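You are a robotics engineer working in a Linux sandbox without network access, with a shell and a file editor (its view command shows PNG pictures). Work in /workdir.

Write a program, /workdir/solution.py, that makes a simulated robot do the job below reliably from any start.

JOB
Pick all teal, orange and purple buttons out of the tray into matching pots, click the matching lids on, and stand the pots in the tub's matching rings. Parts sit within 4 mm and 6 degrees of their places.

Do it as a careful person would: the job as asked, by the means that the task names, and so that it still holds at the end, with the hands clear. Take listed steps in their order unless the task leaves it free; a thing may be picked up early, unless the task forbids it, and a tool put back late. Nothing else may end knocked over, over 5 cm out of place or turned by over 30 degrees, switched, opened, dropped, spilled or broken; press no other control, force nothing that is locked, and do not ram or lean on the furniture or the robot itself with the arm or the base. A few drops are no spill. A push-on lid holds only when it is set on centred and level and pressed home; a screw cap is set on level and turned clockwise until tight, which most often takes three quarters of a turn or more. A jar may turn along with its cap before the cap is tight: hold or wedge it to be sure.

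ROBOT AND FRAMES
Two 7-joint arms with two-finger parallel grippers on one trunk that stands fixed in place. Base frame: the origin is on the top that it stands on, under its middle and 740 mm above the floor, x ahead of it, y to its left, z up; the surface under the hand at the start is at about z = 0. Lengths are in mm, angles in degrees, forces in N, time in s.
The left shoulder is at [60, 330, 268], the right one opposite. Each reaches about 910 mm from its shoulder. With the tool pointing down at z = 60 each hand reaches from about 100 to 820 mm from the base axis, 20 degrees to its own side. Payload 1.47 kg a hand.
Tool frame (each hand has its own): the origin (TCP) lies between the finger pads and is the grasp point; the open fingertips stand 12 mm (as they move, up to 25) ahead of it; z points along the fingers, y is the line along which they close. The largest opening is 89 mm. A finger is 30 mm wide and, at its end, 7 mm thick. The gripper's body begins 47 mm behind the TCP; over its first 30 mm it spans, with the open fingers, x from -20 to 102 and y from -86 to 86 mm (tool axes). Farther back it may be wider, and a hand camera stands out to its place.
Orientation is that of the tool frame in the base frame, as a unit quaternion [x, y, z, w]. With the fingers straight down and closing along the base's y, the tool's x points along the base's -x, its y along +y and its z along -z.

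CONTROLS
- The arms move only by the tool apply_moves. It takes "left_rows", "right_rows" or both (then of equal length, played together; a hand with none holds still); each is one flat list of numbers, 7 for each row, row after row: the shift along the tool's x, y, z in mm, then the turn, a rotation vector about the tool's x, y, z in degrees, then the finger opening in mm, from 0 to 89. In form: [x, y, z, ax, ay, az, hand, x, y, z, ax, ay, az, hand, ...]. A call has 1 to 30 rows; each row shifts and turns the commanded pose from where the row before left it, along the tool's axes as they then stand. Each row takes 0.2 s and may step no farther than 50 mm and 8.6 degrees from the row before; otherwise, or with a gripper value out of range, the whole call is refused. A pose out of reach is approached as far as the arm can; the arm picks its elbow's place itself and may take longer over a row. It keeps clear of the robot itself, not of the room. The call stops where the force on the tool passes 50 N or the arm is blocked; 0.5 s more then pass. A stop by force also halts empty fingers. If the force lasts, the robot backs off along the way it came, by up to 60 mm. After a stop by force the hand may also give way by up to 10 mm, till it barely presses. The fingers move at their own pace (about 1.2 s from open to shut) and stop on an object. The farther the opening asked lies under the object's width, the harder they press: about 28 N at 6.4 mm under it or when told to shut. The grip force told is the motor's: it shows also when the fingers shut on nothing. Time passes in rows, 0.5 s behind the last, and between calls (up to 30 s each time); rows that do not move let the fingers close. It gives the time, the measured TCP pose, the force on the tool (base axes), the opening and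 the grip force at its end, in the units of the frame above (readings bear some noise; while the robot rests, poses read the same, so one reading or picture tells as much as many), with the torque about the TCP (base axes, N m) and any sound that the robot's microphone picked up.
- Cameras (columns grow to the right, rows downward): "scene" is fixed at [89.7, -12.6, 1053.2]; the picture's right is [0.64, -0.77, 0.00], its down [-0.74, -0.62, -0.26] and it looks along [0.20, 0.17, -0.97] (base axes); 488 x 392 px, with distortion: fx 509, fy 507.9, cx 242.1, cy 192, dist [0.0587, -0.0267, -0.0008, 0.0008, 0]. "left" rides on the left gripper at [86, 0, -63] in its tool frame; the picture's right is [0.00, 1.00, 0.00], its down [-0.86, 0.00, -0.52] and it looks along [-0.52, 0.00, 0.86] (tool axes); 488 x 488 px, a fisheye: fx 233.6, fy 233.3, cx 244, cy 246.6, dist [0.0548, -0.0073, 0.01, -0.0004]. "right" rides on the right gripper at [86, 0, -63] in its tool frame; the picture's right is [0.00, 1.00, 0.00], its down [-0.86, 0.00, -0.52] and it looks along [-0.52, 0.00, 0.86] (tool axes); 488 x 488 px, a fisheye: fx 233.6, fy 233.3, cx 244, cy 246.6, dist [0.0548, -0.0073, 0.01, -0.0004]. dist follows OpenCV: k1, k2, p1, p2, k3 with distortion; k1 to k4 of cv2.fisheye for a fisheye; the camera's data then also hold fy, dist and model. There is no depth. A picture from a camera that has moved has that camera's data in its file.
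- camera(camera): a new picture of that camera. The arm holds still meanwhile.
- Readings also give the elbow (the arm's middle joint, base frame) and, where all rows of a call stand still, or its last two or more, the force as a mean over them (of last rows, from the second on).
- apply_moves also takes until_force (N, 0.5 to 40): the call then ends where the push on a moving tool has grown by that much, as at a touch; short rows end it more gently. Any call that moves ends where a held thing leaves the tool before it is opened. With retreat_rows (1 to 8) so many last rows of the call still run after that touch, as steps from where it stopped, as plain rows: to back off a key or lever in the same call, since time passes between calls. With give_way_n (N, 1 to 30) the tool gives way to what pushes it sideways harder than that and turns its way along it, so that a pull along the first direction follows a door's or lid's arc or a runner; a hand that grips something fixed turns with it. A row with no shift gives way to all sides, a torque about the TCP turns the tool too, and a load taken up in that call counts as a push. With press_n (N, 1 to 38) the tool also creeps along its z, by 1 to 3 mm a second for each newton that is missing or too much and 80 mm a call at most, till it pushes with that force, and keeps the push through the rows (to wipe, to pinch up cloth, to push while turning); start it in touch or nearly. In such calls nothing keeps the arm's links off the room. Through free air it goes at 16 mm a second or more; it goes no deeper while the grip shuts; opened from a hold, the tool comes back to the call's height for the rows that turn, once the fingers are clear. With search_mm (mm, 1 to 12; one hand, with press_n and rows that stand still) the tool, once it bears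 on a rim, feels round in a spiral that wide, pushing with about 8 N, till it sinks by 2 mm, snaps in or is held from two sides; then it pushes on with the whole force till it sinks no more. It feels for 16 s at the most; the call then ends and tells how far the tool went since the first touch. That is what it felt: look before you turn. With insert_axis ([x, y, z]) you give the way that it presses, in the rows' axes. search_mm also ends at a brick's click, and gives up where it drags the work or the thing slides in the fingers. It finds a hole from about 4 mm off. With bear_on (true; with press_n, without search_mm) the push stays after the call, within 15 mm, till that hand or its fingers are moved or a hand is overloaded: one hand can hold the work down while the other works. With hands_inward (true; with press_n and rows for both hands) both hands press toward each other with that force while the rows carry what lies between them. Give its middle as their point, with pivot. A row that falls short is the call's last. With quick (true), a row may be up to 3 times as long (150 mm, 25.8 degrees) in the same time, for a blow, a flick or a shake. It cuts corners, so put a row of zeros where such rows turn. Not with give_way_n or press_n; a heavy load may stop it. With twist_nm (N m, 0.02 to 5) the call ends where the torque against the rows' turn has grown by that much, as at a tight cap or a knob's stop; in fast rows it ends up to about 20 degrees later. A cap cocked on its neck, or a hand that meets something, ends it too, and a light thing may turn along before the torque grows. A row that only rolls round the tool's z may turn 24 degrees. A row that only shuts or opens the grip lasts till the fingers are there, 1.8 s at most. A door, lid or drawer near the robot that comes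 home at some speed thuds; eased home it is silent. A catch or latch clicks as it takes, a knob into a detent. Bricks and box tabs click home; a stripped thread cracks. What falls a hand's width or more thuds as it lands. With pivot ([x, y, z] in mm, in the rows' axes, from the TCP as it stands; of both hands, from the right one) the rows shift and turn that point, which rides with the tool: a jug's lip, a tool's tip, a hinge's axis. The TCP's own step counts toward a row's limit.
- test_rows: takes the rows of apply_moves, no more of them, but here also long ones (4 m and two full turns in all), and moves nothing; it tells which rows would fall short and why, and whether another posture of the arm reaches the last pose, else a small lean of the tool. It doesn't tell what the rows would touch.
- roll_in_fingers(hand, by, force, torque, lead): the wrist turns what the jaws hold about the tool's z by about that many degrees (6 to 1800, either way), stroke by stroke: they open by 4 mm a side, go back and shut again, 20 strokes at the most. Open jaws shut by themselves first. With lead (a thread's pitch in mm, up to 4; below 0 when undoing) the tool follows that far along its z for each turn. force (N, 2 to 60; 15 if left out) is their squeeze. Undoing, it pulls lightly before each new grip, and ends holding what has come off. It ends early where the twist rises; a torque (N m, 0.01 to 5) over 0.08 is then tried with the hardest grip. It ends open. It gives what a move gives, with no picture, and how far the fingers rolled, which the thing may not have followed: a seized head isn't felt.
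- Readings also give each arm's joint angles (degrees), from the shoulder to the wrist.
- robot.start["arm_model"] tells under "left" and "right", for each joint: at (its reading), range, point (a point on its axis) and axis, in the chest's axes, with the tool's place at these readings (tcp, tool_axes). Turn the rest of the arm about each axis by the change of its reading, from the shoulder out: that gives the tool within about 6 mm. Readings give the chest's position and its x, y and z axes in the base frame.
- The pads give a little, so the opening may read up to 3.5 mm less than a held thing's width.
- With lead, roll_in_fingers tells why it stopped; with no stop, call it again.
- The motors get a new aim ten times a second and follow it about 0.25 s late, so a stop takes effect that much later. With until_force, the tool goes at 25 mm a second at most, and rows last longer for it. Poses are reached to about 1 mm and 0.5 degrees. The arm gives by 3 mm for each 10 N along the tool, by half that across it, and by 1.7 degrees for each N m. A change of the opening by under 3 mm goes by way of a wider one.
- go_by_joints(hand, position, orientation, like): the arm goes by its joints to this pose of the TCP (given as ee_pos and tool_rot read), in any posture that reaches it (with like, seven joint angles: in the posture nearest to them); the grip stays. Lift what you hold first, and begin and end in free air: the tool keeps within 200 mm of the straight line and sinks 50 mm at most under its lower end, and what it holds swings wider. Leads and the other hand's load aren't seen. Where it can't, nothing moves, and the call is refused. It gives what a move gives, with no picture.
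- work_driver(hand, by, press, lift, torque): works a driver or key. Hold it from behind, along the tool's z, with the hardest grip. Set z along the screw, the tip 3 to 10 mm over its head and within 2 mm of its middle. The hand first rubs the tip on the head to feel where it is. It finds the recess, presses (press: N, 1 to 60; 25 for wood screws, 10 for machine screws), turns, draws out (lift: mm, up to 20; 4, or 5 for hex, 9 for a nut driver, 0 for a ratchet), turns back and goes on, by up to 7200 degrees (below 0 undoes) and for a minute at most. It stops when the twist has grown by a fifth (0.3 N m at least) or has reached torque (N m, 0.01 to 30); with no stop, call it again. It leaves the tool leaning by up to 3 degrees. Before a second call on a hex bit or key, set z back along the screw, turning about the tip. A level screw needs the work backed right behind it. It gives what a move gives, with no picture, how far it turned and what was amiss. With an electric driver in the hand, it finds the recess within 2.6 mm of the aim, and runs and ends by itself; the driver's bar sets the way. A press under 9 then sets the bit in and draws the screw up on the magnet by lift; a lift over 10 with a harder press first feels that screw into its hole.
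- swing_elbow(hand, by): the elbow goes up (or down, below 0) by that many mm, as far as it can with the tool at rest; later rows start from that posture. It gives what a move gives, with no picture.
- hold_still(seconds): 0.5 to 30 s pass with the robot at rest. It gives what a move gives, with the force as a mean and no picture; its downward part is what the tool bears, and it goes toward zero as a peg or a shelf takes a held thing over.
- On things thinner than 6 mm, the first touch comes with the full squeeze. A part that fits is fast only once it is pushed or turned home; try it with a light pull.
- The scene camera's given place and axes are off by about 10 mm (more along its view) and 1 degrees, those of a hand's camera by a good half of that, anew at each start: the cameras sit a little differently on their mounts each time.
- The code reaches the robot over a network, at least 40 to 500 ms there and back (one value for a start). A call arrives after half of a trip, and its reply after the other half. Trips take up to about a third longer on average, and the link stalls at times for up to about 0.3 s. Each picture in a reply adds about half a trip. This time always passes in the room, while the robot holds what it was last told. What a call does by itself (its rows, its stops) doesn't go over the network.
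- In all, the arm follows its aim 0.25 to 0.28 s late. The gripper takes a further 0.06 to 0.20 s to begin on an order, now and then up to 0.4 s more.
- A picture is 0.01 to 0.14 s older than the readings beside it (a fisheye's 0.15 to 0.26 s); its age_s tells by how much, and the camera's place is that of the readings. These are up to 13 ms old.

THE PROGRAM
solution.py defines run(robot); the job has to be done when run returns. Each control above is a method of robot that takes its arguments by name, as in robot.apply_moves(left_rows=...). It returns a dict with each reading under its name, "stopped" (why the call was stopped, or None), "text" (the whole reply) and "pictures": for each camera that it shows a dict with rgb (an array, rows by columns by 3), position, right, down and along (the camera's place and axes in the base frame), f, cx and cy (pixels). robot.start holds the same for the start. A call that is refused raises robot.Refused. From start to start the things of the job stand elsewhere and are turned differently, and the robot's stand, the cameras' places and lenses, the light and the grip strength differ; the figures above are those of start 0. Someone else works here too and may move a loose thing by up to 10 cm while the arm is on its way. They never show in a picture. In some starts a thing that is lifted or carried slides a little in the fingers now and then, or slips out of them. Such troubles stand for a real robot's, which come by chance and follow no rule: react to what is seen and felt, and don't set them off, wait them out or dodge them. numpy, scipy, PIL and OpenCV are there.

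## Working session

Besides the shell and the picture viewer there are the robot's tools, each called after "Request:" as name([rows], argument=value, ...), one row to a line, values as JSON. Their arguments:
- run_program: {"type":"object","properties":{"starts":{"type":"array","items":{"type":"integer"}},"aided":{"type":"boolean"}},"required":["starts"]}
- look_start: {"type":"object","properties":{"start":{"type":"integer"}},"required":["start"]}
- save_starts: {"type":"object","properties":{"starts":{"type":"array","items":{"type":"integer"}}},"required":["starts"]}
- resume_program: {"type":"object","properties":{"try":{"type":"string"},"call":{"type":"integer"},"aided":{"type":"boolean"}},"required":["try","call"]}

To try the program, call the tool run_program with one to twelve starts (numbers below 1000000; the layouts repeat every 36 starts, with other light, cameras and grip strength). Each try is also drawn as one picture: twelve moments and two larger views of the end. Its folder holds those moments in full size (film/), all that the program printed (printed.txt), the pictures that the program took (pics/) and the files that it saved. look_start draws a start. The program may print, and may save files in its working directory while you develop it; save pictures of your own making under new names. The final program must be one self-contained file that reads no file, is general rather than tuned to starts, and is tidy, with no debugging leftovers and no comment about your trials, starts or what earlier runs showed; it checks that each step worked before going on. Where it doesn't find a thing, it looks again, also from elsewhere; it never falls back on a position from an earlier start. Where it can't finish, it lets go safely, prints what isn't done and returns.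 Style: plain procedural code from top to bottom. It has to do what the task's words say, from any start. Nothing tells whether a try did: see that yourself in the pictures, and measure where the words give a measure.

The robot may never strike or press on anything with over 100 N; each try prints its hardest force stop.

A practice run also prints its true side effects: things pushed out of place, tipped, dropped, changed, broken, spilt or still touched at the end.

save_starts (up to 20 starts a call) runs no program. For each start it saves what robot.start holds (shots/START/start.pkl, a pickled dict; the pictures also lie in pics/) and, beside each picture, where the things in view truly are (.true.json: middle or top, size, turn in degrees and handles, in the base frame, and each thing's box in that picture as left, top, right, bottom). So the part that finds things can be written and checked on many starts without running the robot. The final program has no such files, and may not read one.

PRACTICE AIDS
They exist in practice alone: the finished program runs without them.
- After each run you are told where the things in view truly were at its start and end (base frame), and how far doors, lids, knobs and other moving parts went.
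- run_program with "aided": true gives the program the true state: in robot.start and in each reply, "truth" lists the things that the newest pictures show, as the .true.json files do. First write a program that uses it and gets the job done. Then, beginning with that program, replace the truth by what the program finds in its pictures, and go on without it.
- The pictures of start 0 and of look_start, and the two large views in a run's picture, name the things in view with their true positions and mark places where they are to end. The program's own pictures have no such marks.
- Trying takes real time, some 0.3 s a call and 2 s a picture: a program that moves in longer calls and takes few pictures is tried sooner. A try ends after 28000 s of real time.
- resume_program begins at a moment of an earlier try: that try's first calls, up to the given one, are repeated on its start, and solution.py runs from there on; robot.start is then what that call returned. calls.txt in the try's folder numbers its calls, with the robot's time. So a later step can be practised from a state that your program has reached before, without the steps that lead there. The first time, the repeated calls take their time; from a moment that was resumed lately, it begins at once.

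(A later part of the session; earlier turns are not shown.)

```bash
cd /workdir && cat src/d_job.py; cat src/z_dev.py; cat build.py; cat ed.py
```

```text
# ---------------------------------------------------------------- looking

def things(kind, colour=None):
    return [t for t in world["things"] if t["kind"] == kind and colour in (None, t["colour"])]


def name(thing):
    return thing["colour"] + " " + thing["kind"].replace("closed", "pot")


def look(robot):
    """A view from the left hand, with its fingers masked."""
    position, axes = measured()
    reply = robot.camera(camera="left")
    remember_truth(reply)  #D
    fingers = [position + part @ axes.T for part in finger_parts(state["left_gripper_width"])]
    return make_view(reply["pictures"]["left"], "left", fingers)


def tour(robot, stations):
    views = []
    state["opening"] = 89
    for station in stations:
        if travel(robot, np.array(station, float)):
            views.append(look(robot))
    if len(views) < 2:
        raise Trouble("the camera cannot get over the bench")
    return views


def take_stock(views):
    """List the pots, lids and loose buttons that the views show."""
    world["things"] = []

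    def free(hits, kind, margin):
        solids = world["fixed"] + [solid(t["xy"], 99, SIZE[t["kind"]][0]) for t in world["things"]]
        solids += [tub()] * (kind == "pot")
        return [hit for hit in hits if gap_to(solids, at_height(hit[0], 1)) > margin]

    def add(kind, colour, xy, score):
        xy, _ = refine(views, kind, colour, xy, floor_under(kind, xy))
        world["things"].append({"kind": kind, "colour": colour, "xy": xy})
        log_thing(kind, colour, xy, score)  #D

    for colour in ORDER:
        hits = [(score + 0.1 * (kind == "closed") * (1 if colour in world["clicked"] else -1), kind, xy)
                for kind in ("lid", "closed") for xy, score in free(search(views, kind, colour, 0.6), kind, 10)]
        if hits:
            score, kind, xy = max(hits, key=lambda hit: hit[0])
            add(kind, colour, xy, score)
    for colour in ORDER:
        if not things("closed", colour):
            for xy, score in free(search(views, "pot", colour, 0.6), "pot", 18)[:1]:
                add("pot", colour, xy, score)
    for colour in ORDER:
        for xy, score in free(search(views, "button", colour, 0.65), "button", 4):
            if score > 0.85 or len(things("button", colour)) + world["filled"][colour] < ORDER[colour]:
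                add("button", colour, xy, score)
    for colour in ("pink", "black"):
        for xy, score in free(search(views, "button", colour, 0.55), "button", 4):
            if gap_to([world["tray"]], at_height(xy, 1)) < 0 or (colour == "pink" and score > 0.85):
                add("button", colour, xy, score)


def follow_rings(views):
    """Find the empty rings anew; those that hold a pot have moved along with them."""
    moves = {}
    for colour, old in world["rings"].items():
        for xy, _ in search(views, "ring", colour, 0.75)[:colour not in world["stood"]]:
            moves[colour] = refine(views, "ring", colour, xy)[0] - old
    for colour in ORDER if moves else ():
        world["rings"][colour] = world["rings"][colour] + moves.get(colour, np.mean([*moves.values()], 0))


def survey(robot):
    """Look over the whole bench and find everything anew, from other stations if need be."""
    for _ in SHIFTS:
        shift = SHIFTS[world["surveys"] % len(SHIFTS)]
        world["surveys"] += 1
        log("SURVEY", world["surveys"])  #D
        views = tour(robot, [np.add(station, shift) for station in STATIONS])
        if "rings" in world:
            follow_rings(views)
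        elif calibrate(views):
            map_room(views)
        else:
            continue
        take_stock(views)
        map_plain(views)
        if all(things("closed", colour) or things("pot", colour) and things("lid", colour) for colour in ORDER):
            return
    raise Trouble("a pot, a lid or the tub is not to be seen")


def locate(view, kind, colour, xy, floor):
    """Where a close view shows a thing that is expected near xy."""
    near = xy + grid(-14, 14, -14, 14, 1).reshape(-1, 2)
    fit, weight = match(view, kind, colour, near, floor, 0.4)
    fit = fit * (weight > 0)
    best = near[fit > fit.max() - 0.03].mean(0)
    found, share = max((refine([view], kind, colour, seed, floor) for seed in (xy, best)), key=lambda f: f[1])
    log_located(kind, colour, xy, best, found, fit.max(), share)  #D
    if fit.max() < (0.6 if kind == "button" else 0.35) or share < 0.2 or length(found - xy) > 14:
        raise Trouble(f"the {colour} {kind} is not where it was")
    return found


# ---------------------------------------------------------------- handling

def pick(robot, thing):
    """Grip a thing and lift it."""
    kind, colour = thing["kind"], thing["colour"]
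    opening, width, tips = GRIP[kind]
    state["opening"] = opening
    log("PICK", colour, kind, thing["xy"].round())  #D
    line_up(robot, thing["xy"])
    for _ in range(3):
        pose = go_over(robot, *grasps(thing), 70, thing)
        if abs(state["left_gripper_width"] - opening) > 2:
            set_fingers(robot, opening)
        floor = floor_under(kind, thing["xy"])
        shift = locate(look(robot), kind, colour, thing["xy"], floor) - thing["xy"]
        thing["xy"] = thing["xy"] + shift
        pose[:2] += shift
        if length(shift) < 4:
            break
    if touch_down(robot, pose, max(SIZE[kind][1], TRAY_TOP) - tips + 4, 1.6) > 3:
        raise Trouble(f"the fingers met something on their way to the {name(thing)}")
    if not state["stopped"]:
        settle(robot, pose, 2)
    set_fingers(robot, max(width - 15, 0))
    if not gripping() or state["left_gripper_width"] > width + 1.8:
        set_fingers(robot, opening)
        raise Trouble(f"the fingers missed the {name(thing)}")
    position, axes = measured()
    middle = (at_height(thing["xy"], floor + SIZE[kind][1] / 2) - position) @ axes * (1, 0, 1)
    points = (thing_points(kind) - (0, 0, SIZE[kind][1] / 2)) @ axes + middle
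    world["held"] = {"thing": thing, "middle": middle, "points": points, "lean": pose[4]}
    rise(robot, position[2] + (58 if kind in ("button", "lid") else 38))


def let_go(robot):
    """Open the fingers, note where the load now stands, and rise clear of it."""
    held, world["held"] = world["held"], None
    position, axes = measured()
    held["thing"]["xy"] = (position + axes @ held["middle"])[:2]
    set_fingers(robot, GRIP[held["thing"]["kind"]][0] - 2)
    rise(robot, max(position[2] + 45, 100))


def set_down(robot, xy):
    """Stand the load on the bench."""
    held = world["held"]
    thing = held["thing"]
    log("SET DOWN", thing["kind"], xy.round())  #D
    pose = go_over(robot, *placings(xy, floor_under(thing["kind"], xy) - 1, held["lean"]), 55, thing)
    if touch_down(robot, pose, 20, 4) > 9:
        raise Trouble("something stands where the load was to be set down")
    let_go(robot)


def fetch(robot, thing):
    """Pick a thing up, after moving aside whatever leaves the hand no room."""
    for other in blockers(thing):
        pick(robot, other)
        set_down(robot, free_spot(other["xy"], thing["xy"]))
    pick(robot, thing)


def fetch_upright(robot, thing, near):
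    """Pick a thing up with the fingers straight down, if need be by way of a better place."""
    fetch(robot, thing)
    if world["held"]["lean"]:
        set_down(robot, free_spot(near))
        pick(robot, thing)
    if world["held"]["lean"]:
        raise Trouble(f"the {name(thing)} cannot be gripped upright")


def slide_in_fingers(view):
    """How far the held lid or pot sits from where it was gripped, and how well it fits there."""
    thing, (position, axes) = world["held"]["thing"], measured()
    middle = position + axes @ world["held"]["middle"]
    arcs = OUTLINE["lid"] if thing["kind"] == "lid" else OUTLINE["pot"][:1]
    foot = middle[2] - SIZE[thing["kind"]][1] / 2
    log("  inhand pic", world["npic"], name(thing), np.round(slide_along(view, arcs, thing["colour"], middle[:2], foot, axes[:2, 0]), 2))  #D
    return slide_along(view, arcs, thing["colour"], middle[:2], foot, axes[:2, 0])


def bring(robot, goal, offset, floor, height):
    """Carry the load to that height over a pot or ring, and give the pose that sets it in place."""
    held = world["held"]
    thing = held["thing"]
    base = 0 if goal["kind"] == "ring" else floor_under("pot", goal["xy"])
    pose = go_over(robot, *placings(goal["xy"] + offset, base + floor, 0), height, thing, goal)
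    view, (position, axes) = look(robot), measured()
    slid, fit = (0, 1) if thing["kind"] == "button" else slide_in_fingers(view)
    view["own"].append(position + held["points"] @ axes.T)
    mask_view(view)
    shift = locate(view, goal["kind"], goal["colour"], goal["xy"], base) - goal["xy"]
    goal["xy"] = goal["xy"] + shift
    if fit < 0.19:
        # From higher up the load is seen against another background.
        rise(robot, position[2] + 30)
        slid, fit = slide_in_fingers(look(robot))
    if fit < 0.19:
        raise Trouble(f"the {name(thing)} sits askew in the fingers")
    held["middle"][0] += slid
    pose[:2] += shift - slid * axes[:2, 0]
    return pose


def recover(robot):
    """After trouble, set down what is still held and get the hand clear."""
    if world["held"] and gripping():
        thing, tried = world["held"]["thing"], []
        for _ in range(3):
            try:
                rise(robot, 110)
                tried.append(free_spot(thing["xy"], *tried))
                set_down(robot, tried[-1])
                return
            except (Trouble, robot.Refused) as trouble:
                print("While setting down:", trouble)
            if not (world["held"] and gripping()):
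                break
        else:
            pose = current()
            touch_down(robot, raised(pose, 20 - pose[2]), 10, 9)
            let_go(robot)
    world["held"] = None
    rise(robot, 130)


# ---------------------------------------------------------------- the job

def one(kind, colour):
    found = things(kind, colour)
    if not found:
        raise Trouble(f"the {colour} {kind} is not to be seen")
    return found[0]


def make_room(robot, pot):
    """Move a pot to a clear place if the hand cannot work upright over it."""
    if not workable(pot["xy"], obstacles(pot)):
        fetch(robot, pot)
        set_down(robot, free_spot(pot["xy"]))


def drop_in(robot, button):
    colour = button["colour"]
    pot = one("pot", colour)
    make_room(robot, pot)
    fetch(robot, button)
    pose = bring(robot, pot, 10.5 * unit(45 + 90 * world["filled"][colour]), 45, 32)
    pose[2] = floor_under("pot", pot["xy"]) + 71
    if not follow(robot, [pose], step=5, until_force=3) or not settle(robot, pose, 3):
        raise Trouble(f"something is in the way over the {colour} pot")
    let_go(robot)
    world["things"] = [t for t in world["things"] if t is not button]
    world["filled"][colour] += 1
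    locate(look(robot), "pot", colour, pot["xy"], floor_under("pot", pot["xy"]))


def click_on(robot, colour):
    pot, lid = one("pot", colour), one("lid", colour)
    make_room(robot, pot)
    fetch_upright(robot, lid, pot["xy"])
    pose = bring(robot, pot, 0, 35, 42)
    state["heard"] = ""
    if touch_down(robot, pose, 12, 1) > 14:
        raise Trouble(f"something is in the way over the {colour} pot")
    if "snap" not in state["heard"]:
        stay(robot, 5, press_n=16, search_mm=5)
    log("lid height", (current()[2] - pose[2]).round(1), state["heard"])  #D
    if "snap" not in state["heard"]:
        raise Trouble(f"the {colour} lid did not click on")
    stay(robot, 3, press_n=16)
    world["clicked"].add(colour)
    world["things"] = [t for t in world["things"] if t is not pot]
    lid["kind"] = "closed"
    let_go(robot)
    lid["xy"] = locate(look(robot), "closed", colour, lid["xy"], floor_under("closed", lid["xy"]))


def stand_in_ring(robot, colour):
    pot = one("closed", colour)
    ring = {"kind": "ring", "colour": colour, "xy": world["rings"][colour]}
    fetch_upright(robot, pot, ring["xy"])
    pose = bring(robot, ring, 0, RING_FLOOR, 48)
    if touch_down(robot, raised(pose, -1), 21, 0.8) > 8:
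        stay(robot, 5, press_n=8, search_mm=4)
    log("ring height", (current()[2] - pose[2]).round(1))  #D
    if current()[2] - pose[2] > 7:
        raise Trouble(f"the {colour} pot did not go into its ring")
    if colour not in world["clicked"]:
        stay(robot, 3, press_n=16)
    world["stood"].add(colour)
    let_go(robot)
    pot["xy"] = locate(look(robot), "closed", colour, pot["xy"], RING_FLOOR)
    # The tub gives way a little where the pot bears on the ring's rim.
    moved = pot["xy"] - world["rings"][colour]
    world["rings"] = {other: xy + moved for other, xy in world["rings"].items()}


def loose_buttons():
    """The buttons still to be sorted; those near the arm's base come first, while the pots are empty."""
    return sorted((t for t in things("button") if t["colour"] in ORDER), key=lambda t: length(t["xy"] - BASE["left"]))


def missing_buttons():
    return [colour for colour, count in ORDER.items() if world["filled"][colour] < count]


def open_pots():
    return [colour for colour in ORDER if not things("closed", colour)]


def pots_outside():
    return [colour for colour in ORDER if colour not in world["stood"]
            or all(length(pot["xy"] - world["rings"][colour]) > 20 for pot in things("closed", colour))]


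def work_through(robot, remaining, handle):
    """Handle what remains until nothing does, looking anew after each trouble."""
    troubles = 0
    while remaining():
        try:
            handle(robot, remaining()[troubles % len(remaining())])
        except (Trouble, robot.Refused) as trouble:
            troubles += 1
            recover(robot)
            if troubles > 11:
                raise
            print("Looking again:", trouble)
            survey(robot)


def fill_pots(robot):
    """Drop buttons into their pots until a new look finds none; look on while some are missing."""
    idle = 0
    for _ in range(8):
        work_through(robot, loose_buttons, drop_in)
        survey(robot)
        idle = 0 if loose_buttons() else idle + 1
        if idle >= (3 if missing_buttons() else 1):
            return
    raise Trouble("buttons keep turning up outside their pots")


def report():
    left = [f"one {name(button)} lies loose" for button in loose_buttons()]
    left += [f"not all {colour} buttons were seen to go into their pot" for colour in missing_buttons()]
    left += [f"the {colour} lid is not on" for colour in open_pots()]
    left += [f"the {colour} pot is not in its ring" for colour in pots_outside()]
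    print("Not done: " + "; ".join(left) if left else "Done.")


def run(robot):
    state.update(robot.start, opening=89, heard="")
    world.update(mount={}, things=[], held=None, surveys=0, clicked=set(), stood=set(),
                 filled=dict.fromkeys(ORDER, 0))
    # The camera's post and the two arms' bases.
    world["fixed"] = [solid((0, 0), 1000, 52), solid((0, 0), 130, 66)]
    world["fixed"] += [solid(xy, top, radius) for xy in BASE.values() for top, radius in ((400, 50), (10, 64))]
    try:
        unfold(robot)
        survey(robot)
        fill_pots(robot)
        work_through(robot, open_pots, click_on)
        work_through(robot, pots_outside, stand_in_ring)
        survey(robot)
        work_through(robot, pots_outside, stand_in_ring)
    except (Trouble, robot.Refused) as trouble:
        print("Giving up:", trouble)
    report()
import sys, time as _time
_log = open("log.txt", "w", buffering=1)
_truth = {}
_print = print
def print(*a):
    _print(*a); _print("PRINT", *a, file=_log)
def log(*a):
    _print("%.0f" % state.get("time_s", 0), *a, file=_log)
def trace(hand, n, options):
    ex = [l for l in state["text"].split("\n") if not l.startswith(("left_", "right_", "chest", "time_s")) and "joints allow" not in l]
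    log("   .", hand[0], n, options or "", current(hand).round(1).tolist(), "w", state[hand + "_gripper_width"], "Fz", state[hand + "_force"][2], [int(a) for a in state[hand + "_joint angles"]], state["stopped"] or "", ex or "")
_NAME = {"button": " coat button", "lid": " snap lid", "pot": " button pot", "closed": " snap lid"}
def remember_truth(reply):
    world["npic"] = world.get("npic", 0) + 1
    for name in {t["name"] for t in reply.get("truth", [])}:
        new = [t for t in reply["truth"] if t["name"] == name]
        old = [t for t in _truth.get(name, []) if "coat" in name and all(length(np.subtract(t["centre"], u["centre"])) > 8 for u in new)]
        _truth[name] = new + old
def _true(kind, colour, xy):
    if kind == "ring":
        c = [dict(t, centre=np.array(t["centre"]) + at_height(74 * k * unit(t["yaw"]), 0)) for t in _truth.get("order tub", []) for k in (-1, 0, 1)]
    else:
        c = _truth.get(colour + _NAME[kind], [])
    return min(c, key=lambda t: length(np.array(t["centre"][:2]) - xy)) if c else None
def log_thing(kind, colour, xy, score):
    t = _true(kind, colour, xy)
    log("   thing", colour, kind, xy.round(), "%.2f" % score, "" if t is None else "err %s" % (xy - t["centre"][:2]).round(1))
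def log_located(kind, colour, xy, best, found, fit, share):
    t = _true(kind, colour, found); R = measured()[1][:2, :2]
    s = "shift %s" % ((found - xy) @ R).round(1)
    if t is not None:
        c = np.array(t["centre"][:2]); s += " ERR prior %s best %s found %s z %s tilt %s" % (((xy - c) @ R).round(1), ((best - c) @ R).round(1), ((found - c) @ R).round(1), t["centre"][2], t["tilt"])
    log("  locate pic", world["npic"], colour, kind, "fit %.2f share %.2f" % (fit, share), s)
import sys,re
final='final' in sys.argv
parts=[open(f'/workdir/src/{f}.py').read().rstrip('\n') for f in('a_head','b_see','c_move','d_job')]
s='\n\n\n'.join(parts)+'\n'
if final: s=''.join(l for l in s.splitlines(True) if not l.rstrip().endswith('#D'))
else:
    s+='\n\n'+open('/workdir/src/z_dev.py').read()
    for a in sys.argv[1:]: s+='\n\n'+open(a).read()
compile(s,'solution.py','exec'); open('/workdir/solution.py','w').write(s); print(len(s.splitlines()),'lines')
def sub(f,*pairs):
    p=f'/workdir/src/{f}.py'; s=open(p).read()
    for a,b in zip(pairs[::2],pairs[1::2]):
        assert s.count(a)==1,(s.count(a),a)
        s=s.replace(a,b)
    open(p,'w').write(s)
def between(f,a,b,new):
    p=f'/workdir/src/{f}.py'; s=open(p).read(); i=s.index(a); j=s.index(b,i) if b else len(s)
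    open(p,'w').write(s[:i]+new+s[j:])
```

```bash
cd /workdir && cat src/b_see.py; cat summ.py lg.sh f.sh; ls; ls runs 2>/dev/null | tail -20
```

```text
# ---------------------------------------------------------------- pictures

def mount_view(view, mount):
    """Set a view's camera pose from the reported one and the mount's correction."""
    view["eye"] = view["told_eye"] + view["told_axes"] @ mount[:3]
    view["axes"] = view["told_axes"] @ Rotation.from_rotvec(mount[3:], degrees=True).as_matrix()


def lens(view, angle):
    q, k = np.minimum(angle * angle, 2.0), view["k"]
    return 1 + q * (k[0] + q * (k[1] + q * (k[2] + q * k[3])))


def project(view, points):
    d = (points - view["eye"]) @ view["axes"]
    off = length(d[..., :2]) + 1e-9
    angle = np.arctan2(off, d[..., 2])
    return view["c"] + view["f"] * d[..., :2] * (angle * lens(view, angle) / off)[..., None]


def rays(view, pixels):
    flat = (pixels - view["c"]) / view["f"]
    off = length(flat) + 1e-9
    angle = off
    for _ in range(8):
        angle = off / lens(view, angle)
    return at_height(flat * (np.sin(angle) / off)[..., None], np.cos(angle)) @ view["axes"].T


def on_level(view, pixels, z):
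    d = rays(view, pixels)
    reach = (z - view["eye"][2]) / np.minimum(d[..., 2], -0.05)
    return view["eye"][:2] + d[..., :2] * reach[..., None]


def sample(image, pixels):
    count = pixels.size // 2
    padded = np.zeros((count // 1000 + 1, 1000, 2), np.float32)
    padded.reshape(-1, 2)[:count] = pixels.reshape(-1, 2)
    return cv2.remap(image, padded, None, cv2.INTER_LINEAR).ravel()[:count].reshape(pixels.shape[:-1])


def in_sight(view, pixels):
    return sample(view["clear"], pixels) > 250


def mask_view(view):
    """Mark the pixels that show the bench, not the hand, its load or something tall."""
    rows, cols = view["grey"].shape
    pixels = grid(1.5, cols, 1.5, rows, 4).transpose(1, 0, 2)
    levels = np.arange(50, min(view["eye"][2], 320), 14)[:, None, None]
    tall = [s for s in world["fixed"] if s["top"] > 50]
    hidden = (gap_to(tall, at_height(on_level(view, pixels, levels), levels)) < 0).any(0)
    hidden |= (length(pixels - view["c"]) > 258) | (pixels[..., 1] > 0.83 * rows)
    hidden = cv2.resize(hidden.astype(np.uint8), (cols, rows), interpolation=cv2.INTER_NEAREST)
    for part in view["own"]:
        cv2.fillConvexPoly(hidden, cv2.convexHull(project(view, part).astype(np.int32)), 1)
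    view["clear"] = 255 - 255 * cv2.dilate(hidden, np.ones((9, 9), np.uint8))


def make_view(picture, hand, own):
    """A picture with its camera, and how strongly each pixel bears each paint."""
    rgb = np.asarray(picture["rgb"], np.float32)
    axes = np.array([picture["right"], picture["down"], picture["along"]], float).T
    view = {"hand": hand, "own": own, "told_eye": np.array(picture["position"], float),
            "told_axes": Rotation.from_matrix(axes).as_matrix(), "k": picture["dist"],
            "f": np.array([picture["f"], picture["fy"]]),
            "c": np.array([picture["cx"], picture["cy"]]), "grey": rgb.mean(2)}
    hue = cv2.cvtColor(rgb / 255, cv2.COLOR_RGB2HSV)[..., 0]
    top = rgb.max(2)
    saturation = (top - rgb.min(2)) / (top + 6)
    # Where the picture is too bright, paints look pale and orange looks yellow.
    saturation *= 1 + 0.4 * np.clip((top - 235) / 17, 0, 1)
    hue[(top > 238) & (hue > 30) & (hue < 62)] = 30
    for colour, (middle, window, usual) in PAINT.items():
        view[colour] = np.clip(2 * (1.3 - np.abs(hue - middle) / window), 0, 1) * saturation / usual
    view["black"] = np.clip((95 - top) / 50, 0, 1) * (saturation < 0.4)
    mount_view(view, world["mount"].get(hand, np.zeros(6)))
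    mask_view(view)
    return view


# ---------------------------------------------------------------- finding things

# With x toward the camera: points that a thing's paint covers, and points that it leaves free.
PATTERN = {
    "button": (np.vstack([arc(2, 8, 120), arc(6, 7, 45)]), arc(17, 7, 30)),
    "lid": (np.vstack([arc(12, 10.5, 60), arc(25, 10.5, 20)]),
            np.vstack([arc(36, 0, 20, 80), arc(36, 10.5, 20, 80, 180)])),
    "closed": (np.vstack([arc(12, 45.5, 60), arc(25, 45.5, 20)]), arc(35, 45.5, 11, 110, 180)),
    "ring": (arc(32.1, RING_TOP, 12), np.vstack([arc(20, RING_TOP, 30), arc(40, RING_TOP, 30)])),
    "pot": (np.vstack([arc(27, 22, 11, 55), arc(27, 28.5, 11, 55)]),
            np.vstack([arc(27, 7, 11, 55), arc(27, 42, 11, 55)]))}
# One painted point of each kind: how far toward the camera from its middle, and how high.
ANCHOR = {"button": (0, 7), "lid": (0, 10.5), "closed": (0, 45.5), "ring": (32.1, RING_TOP),
          "pot": (27, 27)}
# Arcs of the paint's outline, with 1 where the paint lies inside the arc and -1 where outside.
OUTLINE = {
    "button": [(arc(9.3, 5.5, 10, 80), 1), (arc(9.3, 10, 10, 80, 180), 1)],
    "lid": [(arc(29.3, 0, 5, 80), 1), (arc(29.3, 10.5, 5, 85, 180), 1)],
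    "closed": [(arc(29.3, 45.5, 5, 95, 180), 1)],
    "ring": [(arc(34.5, RING_TOP, 6), 1), (arc(29.7, RING_TOP, 6), -1)],
    "pot": [(arc(27, 15, 3, 54), 1), (arc(27, 35, 3, 54), -1)]}


def facing(view, xy, points, floor):
    toward = view["eye"][:2] - xy
    toward = (toward / (length(toward)[..., None] + 1e-9))[..., None, :]
    across = toward[..., ::-1] * (-1, 1)
    return at_height(xy[..., None, :] + points[:, :1] * toward + points[:, 1:2] * across,
                     points[:, 2] + np.asarray(floor)[..., None])


def match(view, kind, colour, xy, floor=0, share=0.75):
    """How well such a thing at xy fits a view, and the weight that this view deserves there."""
    off = length(view["eye"][:2] - xy)
    slant = np.degrees(np.arctan2(off, view["eye"][2] - ANCHOR[kind][1]))
    seen = (slant < 66) & (slant > (22 if kind == "pot" else -1))
    gain, means = 4 if kind == "pot" else 2.5, []
    for points in PATTERN[kind]:
        pixels = project(view, facing(view, xy, points, floor))
        ok = in_sight(view, pixels)
        painted = np.clip(gain * sample(view[colour], pixels) - 0.6, 0, 1)
        means.append((painted * ok).sum(-1) / np.maximum(ok.sum(-1), 1))
        seen = seen & (ok.mean(-1) > share)
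    return means[0] - means[1], seen / np.hypot(off, view["eye"][2])


def agreement(views, kind, colour, xy, floor=0):
    """The views' mean fit of such a thing at xy, and how many of them see that place."""
    fits, weights = np.array([match(v, kind, colour, xy, floor) for v in views]).swapaxes(0, 1)
    return (fits * weights).sum(0) / (weights.sum(0) + 1e-12), (weights > 0).sum(0)


def peaks(places, scores, least, apart):
    best = []
    for i in np.argsort(-scores):
        if scores[i] < least:
            break
        if all(length(places[i] - xy) > apart for xy, _ in best):
            best.append((places[i], scores[i]))
    return best


def on_bench(xy):
    x, y = xy[..., 0], xy[..., 1]
    return (x > BENCH[0]) & (x < BENCH[1]) & (y > BENCH[2]) & (y < BENCH[3])


def spot(view, kind, colour, least):
    """Places where one view shows such a thing, the best first."""
    pixels = np.argwhere((view[colour] > 0.35) & (view["clear"] > 0))[:, ::-1].astype(float)
    forward, z = ANCHOR[kind]
    xy = on_level(view, pixels, z)
    xy = xy - forward * unit(bearing(view["eye"][:2] - xy))
    xy = 2 * np.unique(np.round(xy[on_bench(xy)] / 2), axis=0)
    if not len(xy):
        return []
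    fit, weight = match(view, kind, colour, xy)
    return peaks(xy, fit * (weight > 0), least, 14 if kind == "button" else 30)


def search(views, kind, colour, least):
    """Places where the views agree on such a thing, the best first."""
    seeds = [hit for view in views for hit in spot(view, kind, colour, 0.4)]
    if not seeds:
        return []
    seeds = peaks(np.array([xy for xy, _ in seeds]), np.array([fit for _, fit in seeds]), 0, 5)
    xy = np.vstack([xy + grid(-4, 4, -4, 4, 2).reshape(-1, 2) for xy, _ in seeds])
    fit, count = agreement(views, kind, colour, xy, floor_under(kind, xy))
    return peaks(xy, fit - 0.1 * (count < min(2, len(views))), least, 14 if kind == "button" else 30)


def edge_points(view, kind, colour, xy, floor, reach):
    """Pixels on the paint's outline near where it is expected: column, row, height, radius."""
    steps = np.arange(-reach - 1, reach + 1.01, 0.25)
    found = []
    for points, side in OUTLINE[kind]:
        radius = length(points[0, :2])
        points = facing(view, xy, points, floor)
        outward = at_height((points[:, :2] - xy) / radius, 0)
        pixels = project(view, points[:, None] + outward[:, None] * steps[:, None])
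        paint = sample(view[colour], pixels)
        drop = side * (paint[:, :-8] - paint[:, 8:])
        steepest = drop.max(1, keepdims=True)
        near = np.abs(np.arange(drop.shape[1]) - drop.argmax(1)[:, None]) <= 6
        weight = np.clip(drop - 0.6 * steepest, 0, None) * near
        off = (weight * steps[4:-4]).sum(1) / (weight.sum(1) + 1e-9)
        ok = in_sight(view, pixels).all(1) & (steepest[:, 0] > 0.2) & (np.abs(off) < reach - 0.3)
        edge = project(view, points + outward * off[:, None])
        found.append(np.c_[edge, points[:, 2], np.full(len(points), radius)][ok])
    return np.vstack(found)


def refine(views, kind, colour, xy, floor=0):
    """The middle of a thing from its outline, and the share of the outline that bears it out."""
    views = [v for v in views if match(v, kind, colour, xy, floor, 0.3)[1] > 0]
    share = 0
    for reach in (5, 4, 2.5):
        edges = [edge_points(v, kind, colour, xy, floor, reach) for v in views]
        if sum(map(len, edges)) < 12:
            return xy, 0
        points = np.vstack([on_level(v, e[:, :2], e[:, 2]) for v, e in zip(views, edges)])
        radii = np.vstack(edges)[:, 3]
        fit = least_squares(lambda c: length(points - c) - radii, xy, loss="cauchy", f_scale=0.8)
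        xy = fit.x
        share = (np.abs(fit.fun) < 1.2).sum() / (len(views) * sum(len(p) for p, _ in OUTLINE[kind]))
    return xy, share


def slide_along(view, arcs, colour, xy, floor, way):
    """How far along a way from xy an outline fits best, and how well its worst arc fits there."""
    shifts = np.arange(-10, 10.1, 0.25)
    fits = []
    for points, side in arcs:
        outward = 1.3 * side * points * (1, 1, 0) / length(points[0, :2])
        inner, outer = (project(view, facing(view, xy + shifts[:, None] * way, edge, floor))
                        for edge in (points - outward, points + outward))
        ok = in_sight(view, inner) & in_sight(view, outer)
        drop = np.clip(sample(view[colour], inner) - sample(view[colour], outer), 0, 0.7)
        fits.append((drop * ok).sum(1) / np.maximum(ok.sum(1), 1))
    total = np.prod(np.add(fits, 0.02), 0)
    weight = np.clip(total - 0.7 * total.max(), 1e-9, None) * (np.abs(shifts - shifts[total.argmax()]) < 3)
    return weight @ shifts / weight.sum(), np.min(fits, 0)[total.argmax()]


def calibrate(views):
    """Fit the camera's mount so that all views agree on the three rings. True if that worked."""
    hand, sightings, rings = views[0]["hand"], [], []
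    for i, colour in enumerate(ORDER):
        hits = [(v, xy) for v in views for xy, _ in spot(v, "ring", colour, 0.45)[:1]]
        if len(hits) < 2:
            return False
        rings.append(np.median([xy for _, xy in hits], axis=0))
        sightings += [(v, i, colour, xy) for v, xy in hits if length(xy - rings[i]) < 30]

    def residuals(x, edges):
        for view in views:
            mount_view(view, x[:6])
        middles = x[6:12].reshape(3, 2)
        spacing = np.sort(length(middles - np.roll(middles, 1, 0))) - RING_PITCH * np.array([1, 1, 2])
        terms = [x[:3] / 20, x[3:6] / 2, np.tile(spacing, 40)]
        for view, i, e in edges:
            off = length(on_level(view, e[:, :2], e[:, 2]) - middles[i]) - e[:, 3]
            scale = 250 / length(view["eye"] - at_height(middles[i], RING_TOP))
            terms.append(off * scale - x[12 + i] * np.sign(e[:, 3] - 32))
        return np.concatenate(terms)

    # The unknowns: the mount, the rings' middles and how much wider each ring's paint looks.
    x = np.r_[world["mount"].get(hand, np.zeros(6)), np.ravel(rings), 0, 0, 0]
    for reach in (4, 2):
        edges = [(v, i, edge_points(v, "ring", colour, xy, 0, reach)) for v, i, colour, xy in sightings]
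        x = least_squares(residuals, x, loss="soft_l1", f_scale=0.4, args=(edges,)).x
        misfit = np.median(np.abs(residuals(x, edges)))
        sightings = [(v, i, colour, x[6 + 2 * i:8 + 2 * i]) for v in views for i, colour in enumerate(ORDER)
                     if match(v, "ring", colour, x[6 + 2 * i:8 + 2 * i])[1] > 0]
    log("calibrate", hand, x[:6].round(1), "misfit", round(misfit, 2), len(sightings))  #D
    if misfit > 0.5:
        return False
    world["mount"][hand] = x[:6]
    world["rings"] = dict(zip(ORDER, x[6:12].reshape(3, 2)))
    return True


# ---------------------------------------------------------------- the room

def feature_cloud(views):
    """Points in space on which at least three views agree."""
    sift, features, cloud = cv2.SIFT_create(contrastThreshold=0.015, edgeThreshold=12), [], []
    for view in views:
        large = cv2.resize(view["grey"].astype(np.uint8), None, fx=2, fy=2, interpolation=cv2.INTER_CUBIC)
        keys, marks = sift.detectAndCompute(large, cv2.resize(view["clear"], large.shape[::-1]))
        if len(keys) > 5:
            pixels = np.array([key.pt for key in keys]) / 2 - 0.375
            features.append((view["eye"], rays(view, pixels), np.sqrt(marks / marks.sum(1, keepdims=True))))
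    for eye, own, own_marks in features:
        depths = []
        for other_eye, other, other_marks in features:
            shift = other_eye - eye
            if not 30 < length(shift) < 330:
                continue
            normal = np.cross(shift, own)
            likeness = own_marks @ other_marks.T
            on_line = likeness * (np.abs(normal @ other.T) < 0.006 * length(normal)[:, None])
            partner = other[on_line.argmax(1)]
            cosine = (own * partner).sum(1)
            depth = (own @ shift - cosine * (partner @ shift)) / (1 - cosine ** 2 + 1e-9)
            ok = (on_line.max(1) > np.maximum(0.85, likeness.max(1) - 0.03)) & (depth > 60) & (cosine < 0.99)
            depths.append(np.where(ok, depth, np.nan))
        if len(depths) > 1:
            depths = np.sort(np.array(depths).T, 1)
            same = np.diff(depths, axis=1) < 0.03 * depths[:, 1:]
            depth = depths[np.arange(len(own)), same.argmax(1)]
            cloud.append((eye + own * depth[:, None])[same.any(1)])
    return np.vstack(cloud + [np.zeros((0, 3))])


def find_panels(views):
    """Cards and stands that lean back from the robot, as solids."""
    cloud = feature_cloud(views)
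    cloud = cloud[(cloud[:, 2] > 28) & (cloud[:, 2] < 300) & (cloud[:, 0] < BENCH[1])]
    cloud = cloud[cloud[:, 0] > np.mean([xy[0] for xy in world["rings"].values()])]
    panels = []
    while len(cloud) >= 20 and len(panels) < 3:
        best = (0,)
        for turn in np.arange(-30, 31, 2):
            for slope in np.arange(0.1, 0.7, 0.04):
                foot = np.sort(cloud[:, :2] @ unit(turn) - slope * cloud[:, 2])
                count = np.searchsorted(foot, foot + 8) - np.arange(len(foot))
                best = max(best, (count.max() - abs(turn) / 10, turn, slope, foot[count.argmax()] + 4))
        _, turn, slope, foot = best
        depth = cloud[:, :2] @ unit(turn) - slope * cloud[:, 2] - foot
        along = cloud[:, :2] @ unit(turn + 90)
        runs = np.sort(along[np.abs(depth) < 5])
        runs = runs[np.searchsorted(runs, runs + 20) - np.searchsorted(runs, runs - 20) > 3]
        run = max(np.split(runs, np.flatnonzero(np.diff(runs) > 90) + 1), key=len)
        if len(run) < 20:
            break
        # The panel ends just outside its outermost printed lines.
        face = grid(25, 150, run[0] - 22, run[-1] + 22, 1)
        places = (foot + slope * face[..., :1]) * unit(turn) + face[..., 1:] * unit(turn + 90)
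        lines = face[0, np.median(overhead(views, places, face[..., 0], ridges), 0) < -0.025, 1]
        left = min(lines.max(initial=run[-1] - 8) + 13, run[-1] + 22)
        right = max(lines.min(initial=run[0] + 8) - 13, run[0] - 22)
        middle = (foot + 95) * unit(turn) + (left + right) / 2 * unit(turn + 90)
        panels.append(solid(middle, 280, 0, (100, (left - right) / 2), turn, slope))
        log("panel", len(run), "turn", turn, "slope", round(slope, 2), "foot", round(foot), round(right), round(left))  #D
        cloud = cloud[(along > left + 20) | (along < right - 20)]
    return panels


def overhead(views, places, z, feature):
    """The weighted mean over the views of a feature, on a grid of places at height z."""
    total, weights = 0, 1e-12
    for view in views:
        pixels = project(view, at_height(places, z))
        ok = cv2.erode(in_sight(view, pixels).astype(np.uint8), np.ones((9, 9), np.uint8))
        weight = ok / (1 + (length(places - view["eye"][:2]) / 250) ** 4)
        total, weights = total + weight * feature(view, pixels), weights + weight
    return (total / weights).astype(np.float32)


def ridges(view, pixels):
    shade = np.log(sample(view["grey"], pixels) + 20)
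    return np.clip(shade - cv2.GaussianBlur(shade, (0, 0), 2.5), -0.12, 0.12)


def map_room(views):
    """Find what stays where it is: tall panels, the sample displays and the tray."""
    world["fixed"] += find_panels(views)
    step = 1.5
    places = grid(*BENCH, step)
    wood = overhead(views, places, 10, lambda view, pixels: sample(view["orange"], pixels)) > 0.33
    wood = cv2.morphologyEx(wood.astype(np.uint8), cv2.MORPH_OPEN, np.ones((7, 7), np.uint8))
    for contour in cv2.findContours(wood, cv2.RETR_EXTERNAL, cv2.CHAIN_APPROX_NONE)[0]:
        outline = places[contour[:, 0, 1], contour[:, 0, 0]].astype(np.float32)
        middle, size, turn = cv2.minAreaRect(outline)
        deep, wide = np.ptp(outline, axis=0)
        if max(size) > 130 and min(size) > 26:
            world["fixed"].append(solid(middle, 24, 2, np.array(size) / 2, turn))
            log("board", np.round(middle), np.round(size), round(turn))  #D
        elif wide > 90 and wide > 3 * deep:
            # A narrow bar is the foot of a sample stand, with a shade card lying before it.
            turn = (turn + 45) % 90 - 45
            world["fixed"].append(solid(middle + 88 * unit(turn), 280, 0, (100, wide / 2 + 12), turn, 0.5))
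            world["fixed"].append(solid(middle - 138 * unit(turn), 15, 2, (108, wide / 2 + 12), turn))
            log("stand", np.round(middle), np.round(size), round(turn))  #D
    for view in views:
        mask_view(view)
    ridge = overhead(views, places, TRAY_TOP - 1, ridges)
    best = (-1,)
    for turn in np.arange(-90, 90, 1.5):
        rim = solid((0, 0), 99, 10, np.array(TRAY_HALF) - 10, turn)
        kernel = np.abs(gap_to([rim], at_height(grid(-150, 150, -150, 150, step), 0))) < 1.3
        fit = cv2.filter2D(ridge, -1, kernel.astype(np.float32) / kernel.sum(), borderType=cv2.BORDER_CONSTANT)
        best = max(best, (fit.max(), turn, fit.argmax()))
    world["tray"] = solid(places.reshape(-1, 2)[best[2]], TRAY_TOP, 0, TRAY_HALF, best[1])
    log("tray", world["tray"]["xy"], best[:2])  #D


def map_plain(views):
    """Note the places where the bench is bare, once the loose things are gone."""
    places = grid(*BENCH, 1.5)
    busy = cv2.blur(overhead(views, places, 5, lambda v, p: np.abs(ridges(v, p))), (5, 5)) > 0.022
    for thing in world["things"]:
        busy &= length(places - thing["xy"]) > SIZE[thing["kind"]][0] + 22
    clear = 1.5 * cv2.distanceTransform(1 - busy.astype(np.uint8), cv2.DIST_L2, 5)
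    world["plain"] = places[::4, ::4][clear[::4, ::4] > 34]


def tub():
    ends = sorted(world["rings"].values(), key=lambda xy: xy[1])
    return solid(np.mean(ends, 0), 24, 0, (122, 49), bearing(ends[2] - ends[0]))


def floor_under(kind, xy):
    """The height of the surface on which such a thing at xy stands."""
    points = at_height(xy, 0)
    floor = np.zeros(points.shape[:-1])
    if kind != "ring" and "tray" in world:
        floor += TRAY_FLOOR * (gap_to([world["tray"]], points) < 0)
        in_ring = np.min([length(xy - ring) for ring in world["rings"].values()], 0) < 22
        floor += np.where(in_ring, RING_FLOOR, RING_TOP) * (gap_to([tub()], points) < 0)
    return floor


def body(thing, padding=0):
    radius, top = SIZE[thing["kind"]]
    return solid(thing["xy"], floor_under(thing["kind"], thing["xy"]) + top, radius + padding)


def obstacles(*spared):
    """All solids on the bench, but for the spared things."""
    if "tray" not in world:
        return world["fixed"]
    tray = world["tray"]
    turn = bearing(tray["axes"][:, 0])
    solids = world["fixed"] + [tub()]
    for side, (far, wide) in enumerate([TRAY_HALF, TRAY_HALF[::-1]] * 2):
        way = turn + 90 * side
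        solids.append(solid(tray["xy"] + far * unit(way), TRAY_TOP, 2, (0, wide), way))
    return solids + [body(thing) for thing in world["things"] if not any(thing is other for other in spared)]


import sys,glob,re,os,numpy as np
for d in sorted(glob.glob(f'/workdir/runs/{sys.argv[1]}_start*'),key=lambda d:int(d.split('start')[1])):
    L=open(d+'/log.txt').read().split('\n'); print('==',d.split('/')[-1],'real %.0f s'%(os.path.getmtime(d+'/log.txt')-os.path.getmtime(d+'/solution.py')))
    print('  ',' | '.join(re.sub(r'^\d+ ','',l) for l in L if re.match(r'\d+ (panel|calib)',l)))
    print('   lids',[l.split()[3]+('s' if 'snap' in l else '-') for l in L if 'lid height' in l],'rings',[l.split()[3] for l in L if 'ring height' in l],'searches',sum('search_mm' in l for l in L),'refused',sum(' refused ' in l for l in L),'setdown',sum('SET DOWN' in l for l in L),'surveys',sum('SURVEY' in l for l in L))
    J=np.array([eval(re.findall(r'\[[^\]]*\]',l.split(' w ')[1])[0]) for l in L if '   . l' in l][3:]); print('   |j| max',np.abs(J).max(0),'room min',min([float(l.split('room ')[1].split()[0]) for l in L if ' over [' in l] or [0]))
    E={}
    for l in L:
        m=re.search(r'locate pic \d+ \w+ (\w+) fit ([\d.]+) share ([\d.]+).* found \[([^\]]*)\]',l)
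        if m: E.setdefault(m[1],[]).append([float(m[2]),float(m[3]),np.hypot(*map(float,m[4].split()))])
    print('  ',' '.join('%s %.2f/%.2f/%.1f'%(k,*np.min(v,0)[:2],np.max(v,0)[2]) for k,v in E.items()))
    t=0
    for l in L:
        if l[:1].isdigit(): t=l.split()[0]
        if l.startswith('PRINT'): print('  ',t,l[6:200])
        if 'heard' in l and '   . ' in l and 'snap' not in l: print('  ',t,re.findall(r"heard[^']*",l))
#!/bin/bash
# lg.sh run t0 t1 [width]
awk -v a=$2 -v b=$3 '{if($1 ~ /^[0-9]+$/) t=$1} t>=a && t<=b' /workdir/runs/$1/log.txt | sed "s/  */ /g; s/{'until_force': \([0-9]\)}/uf\1/; s/the force on the tool changed by as much as was asked.*/TOUCH/; s/, / /g" | cut -c1-${4:-170}
sed "s/  */ /g; s/{'until_force': \([0-9]\)}/uf\1/; s/, / /g; s/stopped in row \([0-9]*\) (left hand): the force on the tool changed.*/TOUCH\1/; s/\.0\b//g" | cut -c1-${1:-150}
build.py
cam.py
crop.py
data.py
devlib.py
ed.py
exp1.py
exp2.py
exp3.py
exp4.py
exp5.py
f.sh
lg.sh
mont.py
offline.py
pics
runs
shots
solution.py
src
start0
summ.py
tmp
truth.py
up.py
vis0.py
vis1.py
018_start42
018_start43
018_start46
018_start47
018_start50
018_start52
018_start60
018_start62
018_start63
018_start67
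018_start68
019_start16
020_start37
020_start43
020_start46
020_start47
020_start50
020_start52
020_start62
020_start63
```

```bash
cd /workdir && tail -14 runs/020_start62/log.txt | ./f.sh 220; echo; tail -14 runs/020_start47/log.txt | ./f.sh 220; echo; grep -n "PRINT\|refused" runs/020_start62/log.txt | cut -c1-330; echo;  grep -n "PRINT\|refused" runs/020_start52/log.txt | cut -c1-330 | head -12
```

```text
432 . l 1 [375.9 333.9 70.6 -59.5 0.2] w 30.4 Fz 0.8 [-3 -12 2 159 1 32 -61] 
434 . l 3 [375.7 335.3 117 -59.5 0.2] w 30.4 Fz -0.6 [-3 -20 2 157 1 42 -61] 
434 locate pic 58 teal pot fit 0.99 share 0.97 shift [-0.1 -0. ] ERR prior [0.8 0.8] best [0.1 0.7] found [0.7 0.8] z 21 tilt 0
434 PICK orange button [ 374. -150.]
440 . l 14 [375.2 -151.3 91.5 213.2 0.3] w 32.3 Fz 0.4 [34 31 25 100 -16 51 -79] 
440 over [ 374. -150. 26. -147. 0.] twist -90 room 22 margin 61
440 locate pic 59 orange button fit 1.00 share 1.00 shift [-0.5 1.3] ERR prior [ 0.2 -1.4] best [-1.3 -0. ] found [-0.3 -0.1] z 7 tilt 0
443 . l 6 uf4 [373.8 -149.1 46.3 213.2 -0.1] w 32.3 Fz 0.1 [36 35 23 102 -18 46 -77] 
446 . l 10 uf3 [372.9 -149.6 27.5 213.2 -0.1] w 32.3 Fz 1.1 [36 37 22 102 -20 43 -76] 
448 . l 1 [372.8 -149.6 27.4 213.2 -0.1] w 19 Fz 0.1 [36 37 22 102 -20 43 -76] 
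449 . l 4 [372.8 -150.9 86.2 213.2 -0.1] w 2.7 Fz 0.5 [35 31 25 101 -17 50 -78] 
450 . l 3 [373.6 -151.3 87.2 213.4 -0.1] w 2.7 Fz 1.4 [35 31 25 101 -17 50 -78] stopped in row 1 (left hand): the held thing left the tool; the commanded pose is now the measured one ['stopped in row 1 (left hand): the h
PRINT Giving up: the arm was stopped: stopped in row 1 (left hand): the held thing left the tool; the commanded pose is now the measured one
PRINT Not done: one orange button lies loose; one orange button lies loose; not all orange buttons were seen to go into their pot; the teal lid is not on; the orange lid is not on; the purple lid is not on; the teal pot 

330 . l 3 [263.4 203.2 117.8 28.1 0] w 30.4 Fz -0.1 [14 -41 20 169 16 51 47] 
330 locate pic 45 purple pot fit 0.84 share 0.92 shift [ 0. -0.4] ERR prior [-0.8 -0. ] best [-0.7 -0.3] found [-0.8 -0.5] z 21 tilt 0
330 PICK teal button [ 509. -293.]
334 . l 14 [494 -286.6 97.4 -44.5 20.4] w 32.3 Fz 0.3 [37 56 30 66 -39 46 30] 
334 over [ 510. -293. 30. -44. 20.] twist 10 room 55.1 margin 15
334 locate pic 46 teal button fit 1.00 share 0.53 shift [-2.3 0.5] ERR prior [0.5 0.4] best [-0.6 1.1] found [-1.8 0.9] z 7 tilt 0
338 . l 7 uf4 [511.4 -289.2 48.3 -44.3 20.1] w 32.3 Fz 0 [39 63 28 60 -39 44 28] 
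339 . l 3 uf4 [506.3 -291.4 48.6 -44.3 20.1] w 32.3 Fz -0.2 [39 63 28 60 -39 44 29] 
341 . l 9 uf3 [507.5 -293.6 29.8 -43.9 19.7] w 32.3 Fz 0.2 [40 66 27 58 -39 43 29] 
343 . l 1 [507.4 -293.6 29.6 -43.9 19.7] w 18.9 Fz 0 [40 66 27 58 -39 43 29] 
345 . l 5 [498.3 -284.9 87.4 -43.9 19.7] w 2.8 Fz 0.5 [38 57 29 64 -37 46 29] 
346 . l 4 [498.2 -285.1 87.2 -43.9 19.7] w 2.8 Fz 0.4 [38 57 28 64 -37 46 29] stopped in row 1 (left hand): the held thing left the tool; the commanded pose is now the measured one ['stopped in row 1 (left hand): the hel
PRINT Giving up: the arm was stopped: stopped in row 1 (left hand): the held thing left the tool; the commanded pose is now the measured one
PRINT Not done: one teal button lies loose; not all teal buttons were seen to go into their pot; the teal lid is not on; the orange lid is not on; the purple lid is not on; the teal pot is not in its ring; the orange pot

73:112 refused [[189.0, 320.0, 91.0, -5.0, -35.0]] left hand would fall short: row 5, 6, 7, 8 (row 5: the arm would meet the robot's body; short by 14.0 mm and 0.0 degrees; another posture of the arm reaches the last pose)
74:112 refused [[189.0, 320.0, 190.0, -5.0, -35.0], [189.0, 320.0, 91.0, -5.0, -35.0]] left hand would fall short: row 7, 8, 9, 10 (row 7: the arm would meet the robot's body; short by 14.0 mm and 0.0 degrees; another posture of the arm reaches the last pose)
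76:114 refused [[183.0, 320.0, 94.0, -5.0, -30.0]] left hand would fall short: row 5, 6, 7, 8 (row 5: the arm would meet the robot's body; short by 18.0 mm and 0.0 degrees; no clear posture reaches the last pose from here; it does with the tool turned by [13.0, -1.0, -8.0] degrees about the base axes)
77:114 refused [[183.0, 320.0, 190.0, -5.0, -30.0], [183.0, 320.0, 94.0, -5.0, -30.0]] left hand would fall short: row 7, 8, 9, 10 (row 7: the arm would meet the robot's body; short by 22.0 mm and 0.0 degrees; another posture of the arm reaches the last pose)
79:116 refused [[189.0, 326.0, 91.0, 5.0, -35.0]] left hand would fall short: row 5, 6, 7, 8 (row 5: the arm would meet the robot's body; short by 20.0 mm and 0.0 degrees; no clear posture reaches the last pose from here; it does with the tool turned by [10.0, -10.0, -6.0] degrees about the base axes)
80:116 refused [[189.0, 326.0, 190.0, 5.0, -35.0], [189.0, 326.0, 91.0, 5.0, -35.0]] left hand would fall short: row 7, 8, 9, 10 (row 7: the arm would meet the robot's body; short by 20.0 mm and 0.0 degrees; no clear posture reaches the last pose from here; it does with the tool turned by [10.0, -10.0, -6.0] degrees about the ba
82:117 refused [[188.0, 314.0, 91.0, -15.0, -35.0]] left hand would fall short: row 5, 6, 7, 8 (row 5: the arm would meet the robot's body; short by 19.0 mm and 0.0 degrees; no clear posture reaches the last pose from here; it does with the tool turned by [6.0, -12.0, -6.0] degrees about the base axes)
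83:117 refused [[188.0, 314.0, 190.0, -15.0, -35.0], [188.0, 314.0, 91.0, -15.0, -35.0]] left hand would fall short: row 7, 8, 9, 10 (row 7: the arm would meet the robot's body; short by 20.0 mm and 0.0 degrees; no clear posture reaches the last pose from here; it does with the tool turned by [6.0, -12.0, -6.0] degrees about the
85:119 refused [[183.0, 325.0, 94.0, 5.0, -30.0]] left hand would fall short: row 5, 6, 7, 8 (row 5: the arm would meet the robot's body; short by 24.0 mm and 0.0 degrees; no clear posture reaches the last pose from here)
86:119 refused [[183.0, 325.0, 190.0, 5.0, -30.0], [183.0, 325.0, 94.0, 5.0, -30.0]] left hand would fall short: row 7, 8, 9, 10 (row 7: the arm would meet the robot's body; short by 29.0 mm and 0.0 degrees; no clear posture reaches the last pose from here)
88:121 refused [[182.0, 315.0, 94.0, -15.0, -30.0]] left hand would fall short: row 5, 6, 7, 8 (row 5: the arm would meet the robot's body; short by 22.0 mm and 0.0 degrees; no clear posture reaches the last pose from here)
89:121 refused [[182.0, 315.0, 190.0, -15.0, -30.0], [182.0, 315.0, 94.0, -15.0, -30.0]] left hand would fall short: row 7, 8, 9, 10 (row 7: the arm would meet the robot's body; short by 28.0 mm and 0.0 degrees; no clear posture reaches the last pose from here)
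90:PRINT Looking again: there is no free way for the hand with the orange button
296:PRINT Giving up: the arm was stopped: stopped in row 1 (left hand): the held thing left the tool; the commanded pose is now the measured one
297:PRINT Not done: one orange button lies loose; one orange button lies loose; not all orange buttons were seen to go into their pot; the teal lid is not on; the orange lid is not on; the purple lid is not on; the teal pot is not in its ring; the orange pot is not in its ring; the purple pot is not in its ring

60:75 refused [[182.0, 307.0, 91.0, -18.0, -35.0]] left hand would fall short: row 5, 6, 7, 8 (row 5: the arm would meet the robot's body; short by 26.0 mm and 0.0 degrees; no clear posture reaches the last pose from here)
61:75 refused [[182.0, 307.0, 190.0, -18.0, -35.0], [182.0, 307.0, 91.0, -18.0, -35.0]] left hand would fall short: row 7, 8, 9, 10 (row 7: the arm would meet the robot's body; short by 26.0 mm and 0.0 degrees; no clear posture reaches the last pose from here)
63:76 refused [[175.0, 306.0, 94.0, -18.0, -30.0]] left hand would fall short: row 5, 6, 7, 8 (row 5: the arm would meet the robot's body; short by 31.0 mm and 0.0 degrees; no clear posture reaches the last pose from here)
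64:76 refused [[175.0, 306.0, 190.0, -18.0, -30.0], [175.0, 306.0, 94.0, -18.0, -30.0]] left hand would fall short: row 7, 8, 9, 10 (row 7: the arm would meet the robot's body; short by 34.0 mm and 0.0 degrees; no clear posture reaches the last pose from here)
65:PRINT Looking again: there is no free way for the hand with the purple button
274:347 refused [[182.0, 308.0, 91.0, -17.0, -35.0]] left hand would fall short: row 5, 6, 7, 8 (row 5: the arm would meet the robot's body; short by 26.0 mm and 0.0 degrees; no clear posture reaches the last pose from here)
275:347 refused [[182.0, 308.0, 190.0, -17.0, -35.0], [182.0, 308.0, 91.0, -17.0, -35.0]] left hand would fall short: row 7, 8, 9, 10 (row 7: the arm would meet the robot's body; short by 27.0 mm and 0.0 degrees; no clear posture reaches the last pose from here)
277:348 refused [[175.0, 307.0, 94.0, -17.0, -30.0]] left hand would fall short: row 5, 6, 7, 8 (row 5: the arm would meet the robot's body; short by 31.0 mm and 0.0 degrees; no clear posture reaches the last pose from here)
278:348 refused [[175.0, 307.0, 190.0, -17.0, -30.0], [175.0, 307.0, 94.0, -17.0, -30.0]] left hand would fall short: row 7, 8, 9, 10 (row 7: the arm would meet the robot's body; short by 35.0 mm and 0.0 degrees; no clear posture reaches the last pose from here)
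279:PRINT Looking again: there is no free way for the hand with the purple button
319:400 refused [[182.0, 308.0, 91.0, -18.0, -35.0]] left hand would fall short: row 5, 6, 7, 8 (row 5: the arm would meet the robot's body; short by 27.0 mm and 0.0 degrees; no clear posture reaches the last pose from here)
320:400 refused [[182.0, 308.0, 190.0, -18.0, -35.0], [182.0, 308.0, 91.0, -18.0, -35.0]] left hand would fall short: row 7, 8, 9, 10 (row 7: the arm would meet the robot's body; short by 27.0 mm and 0.0 degrees; no clear posture reaches the last pose from here)
```

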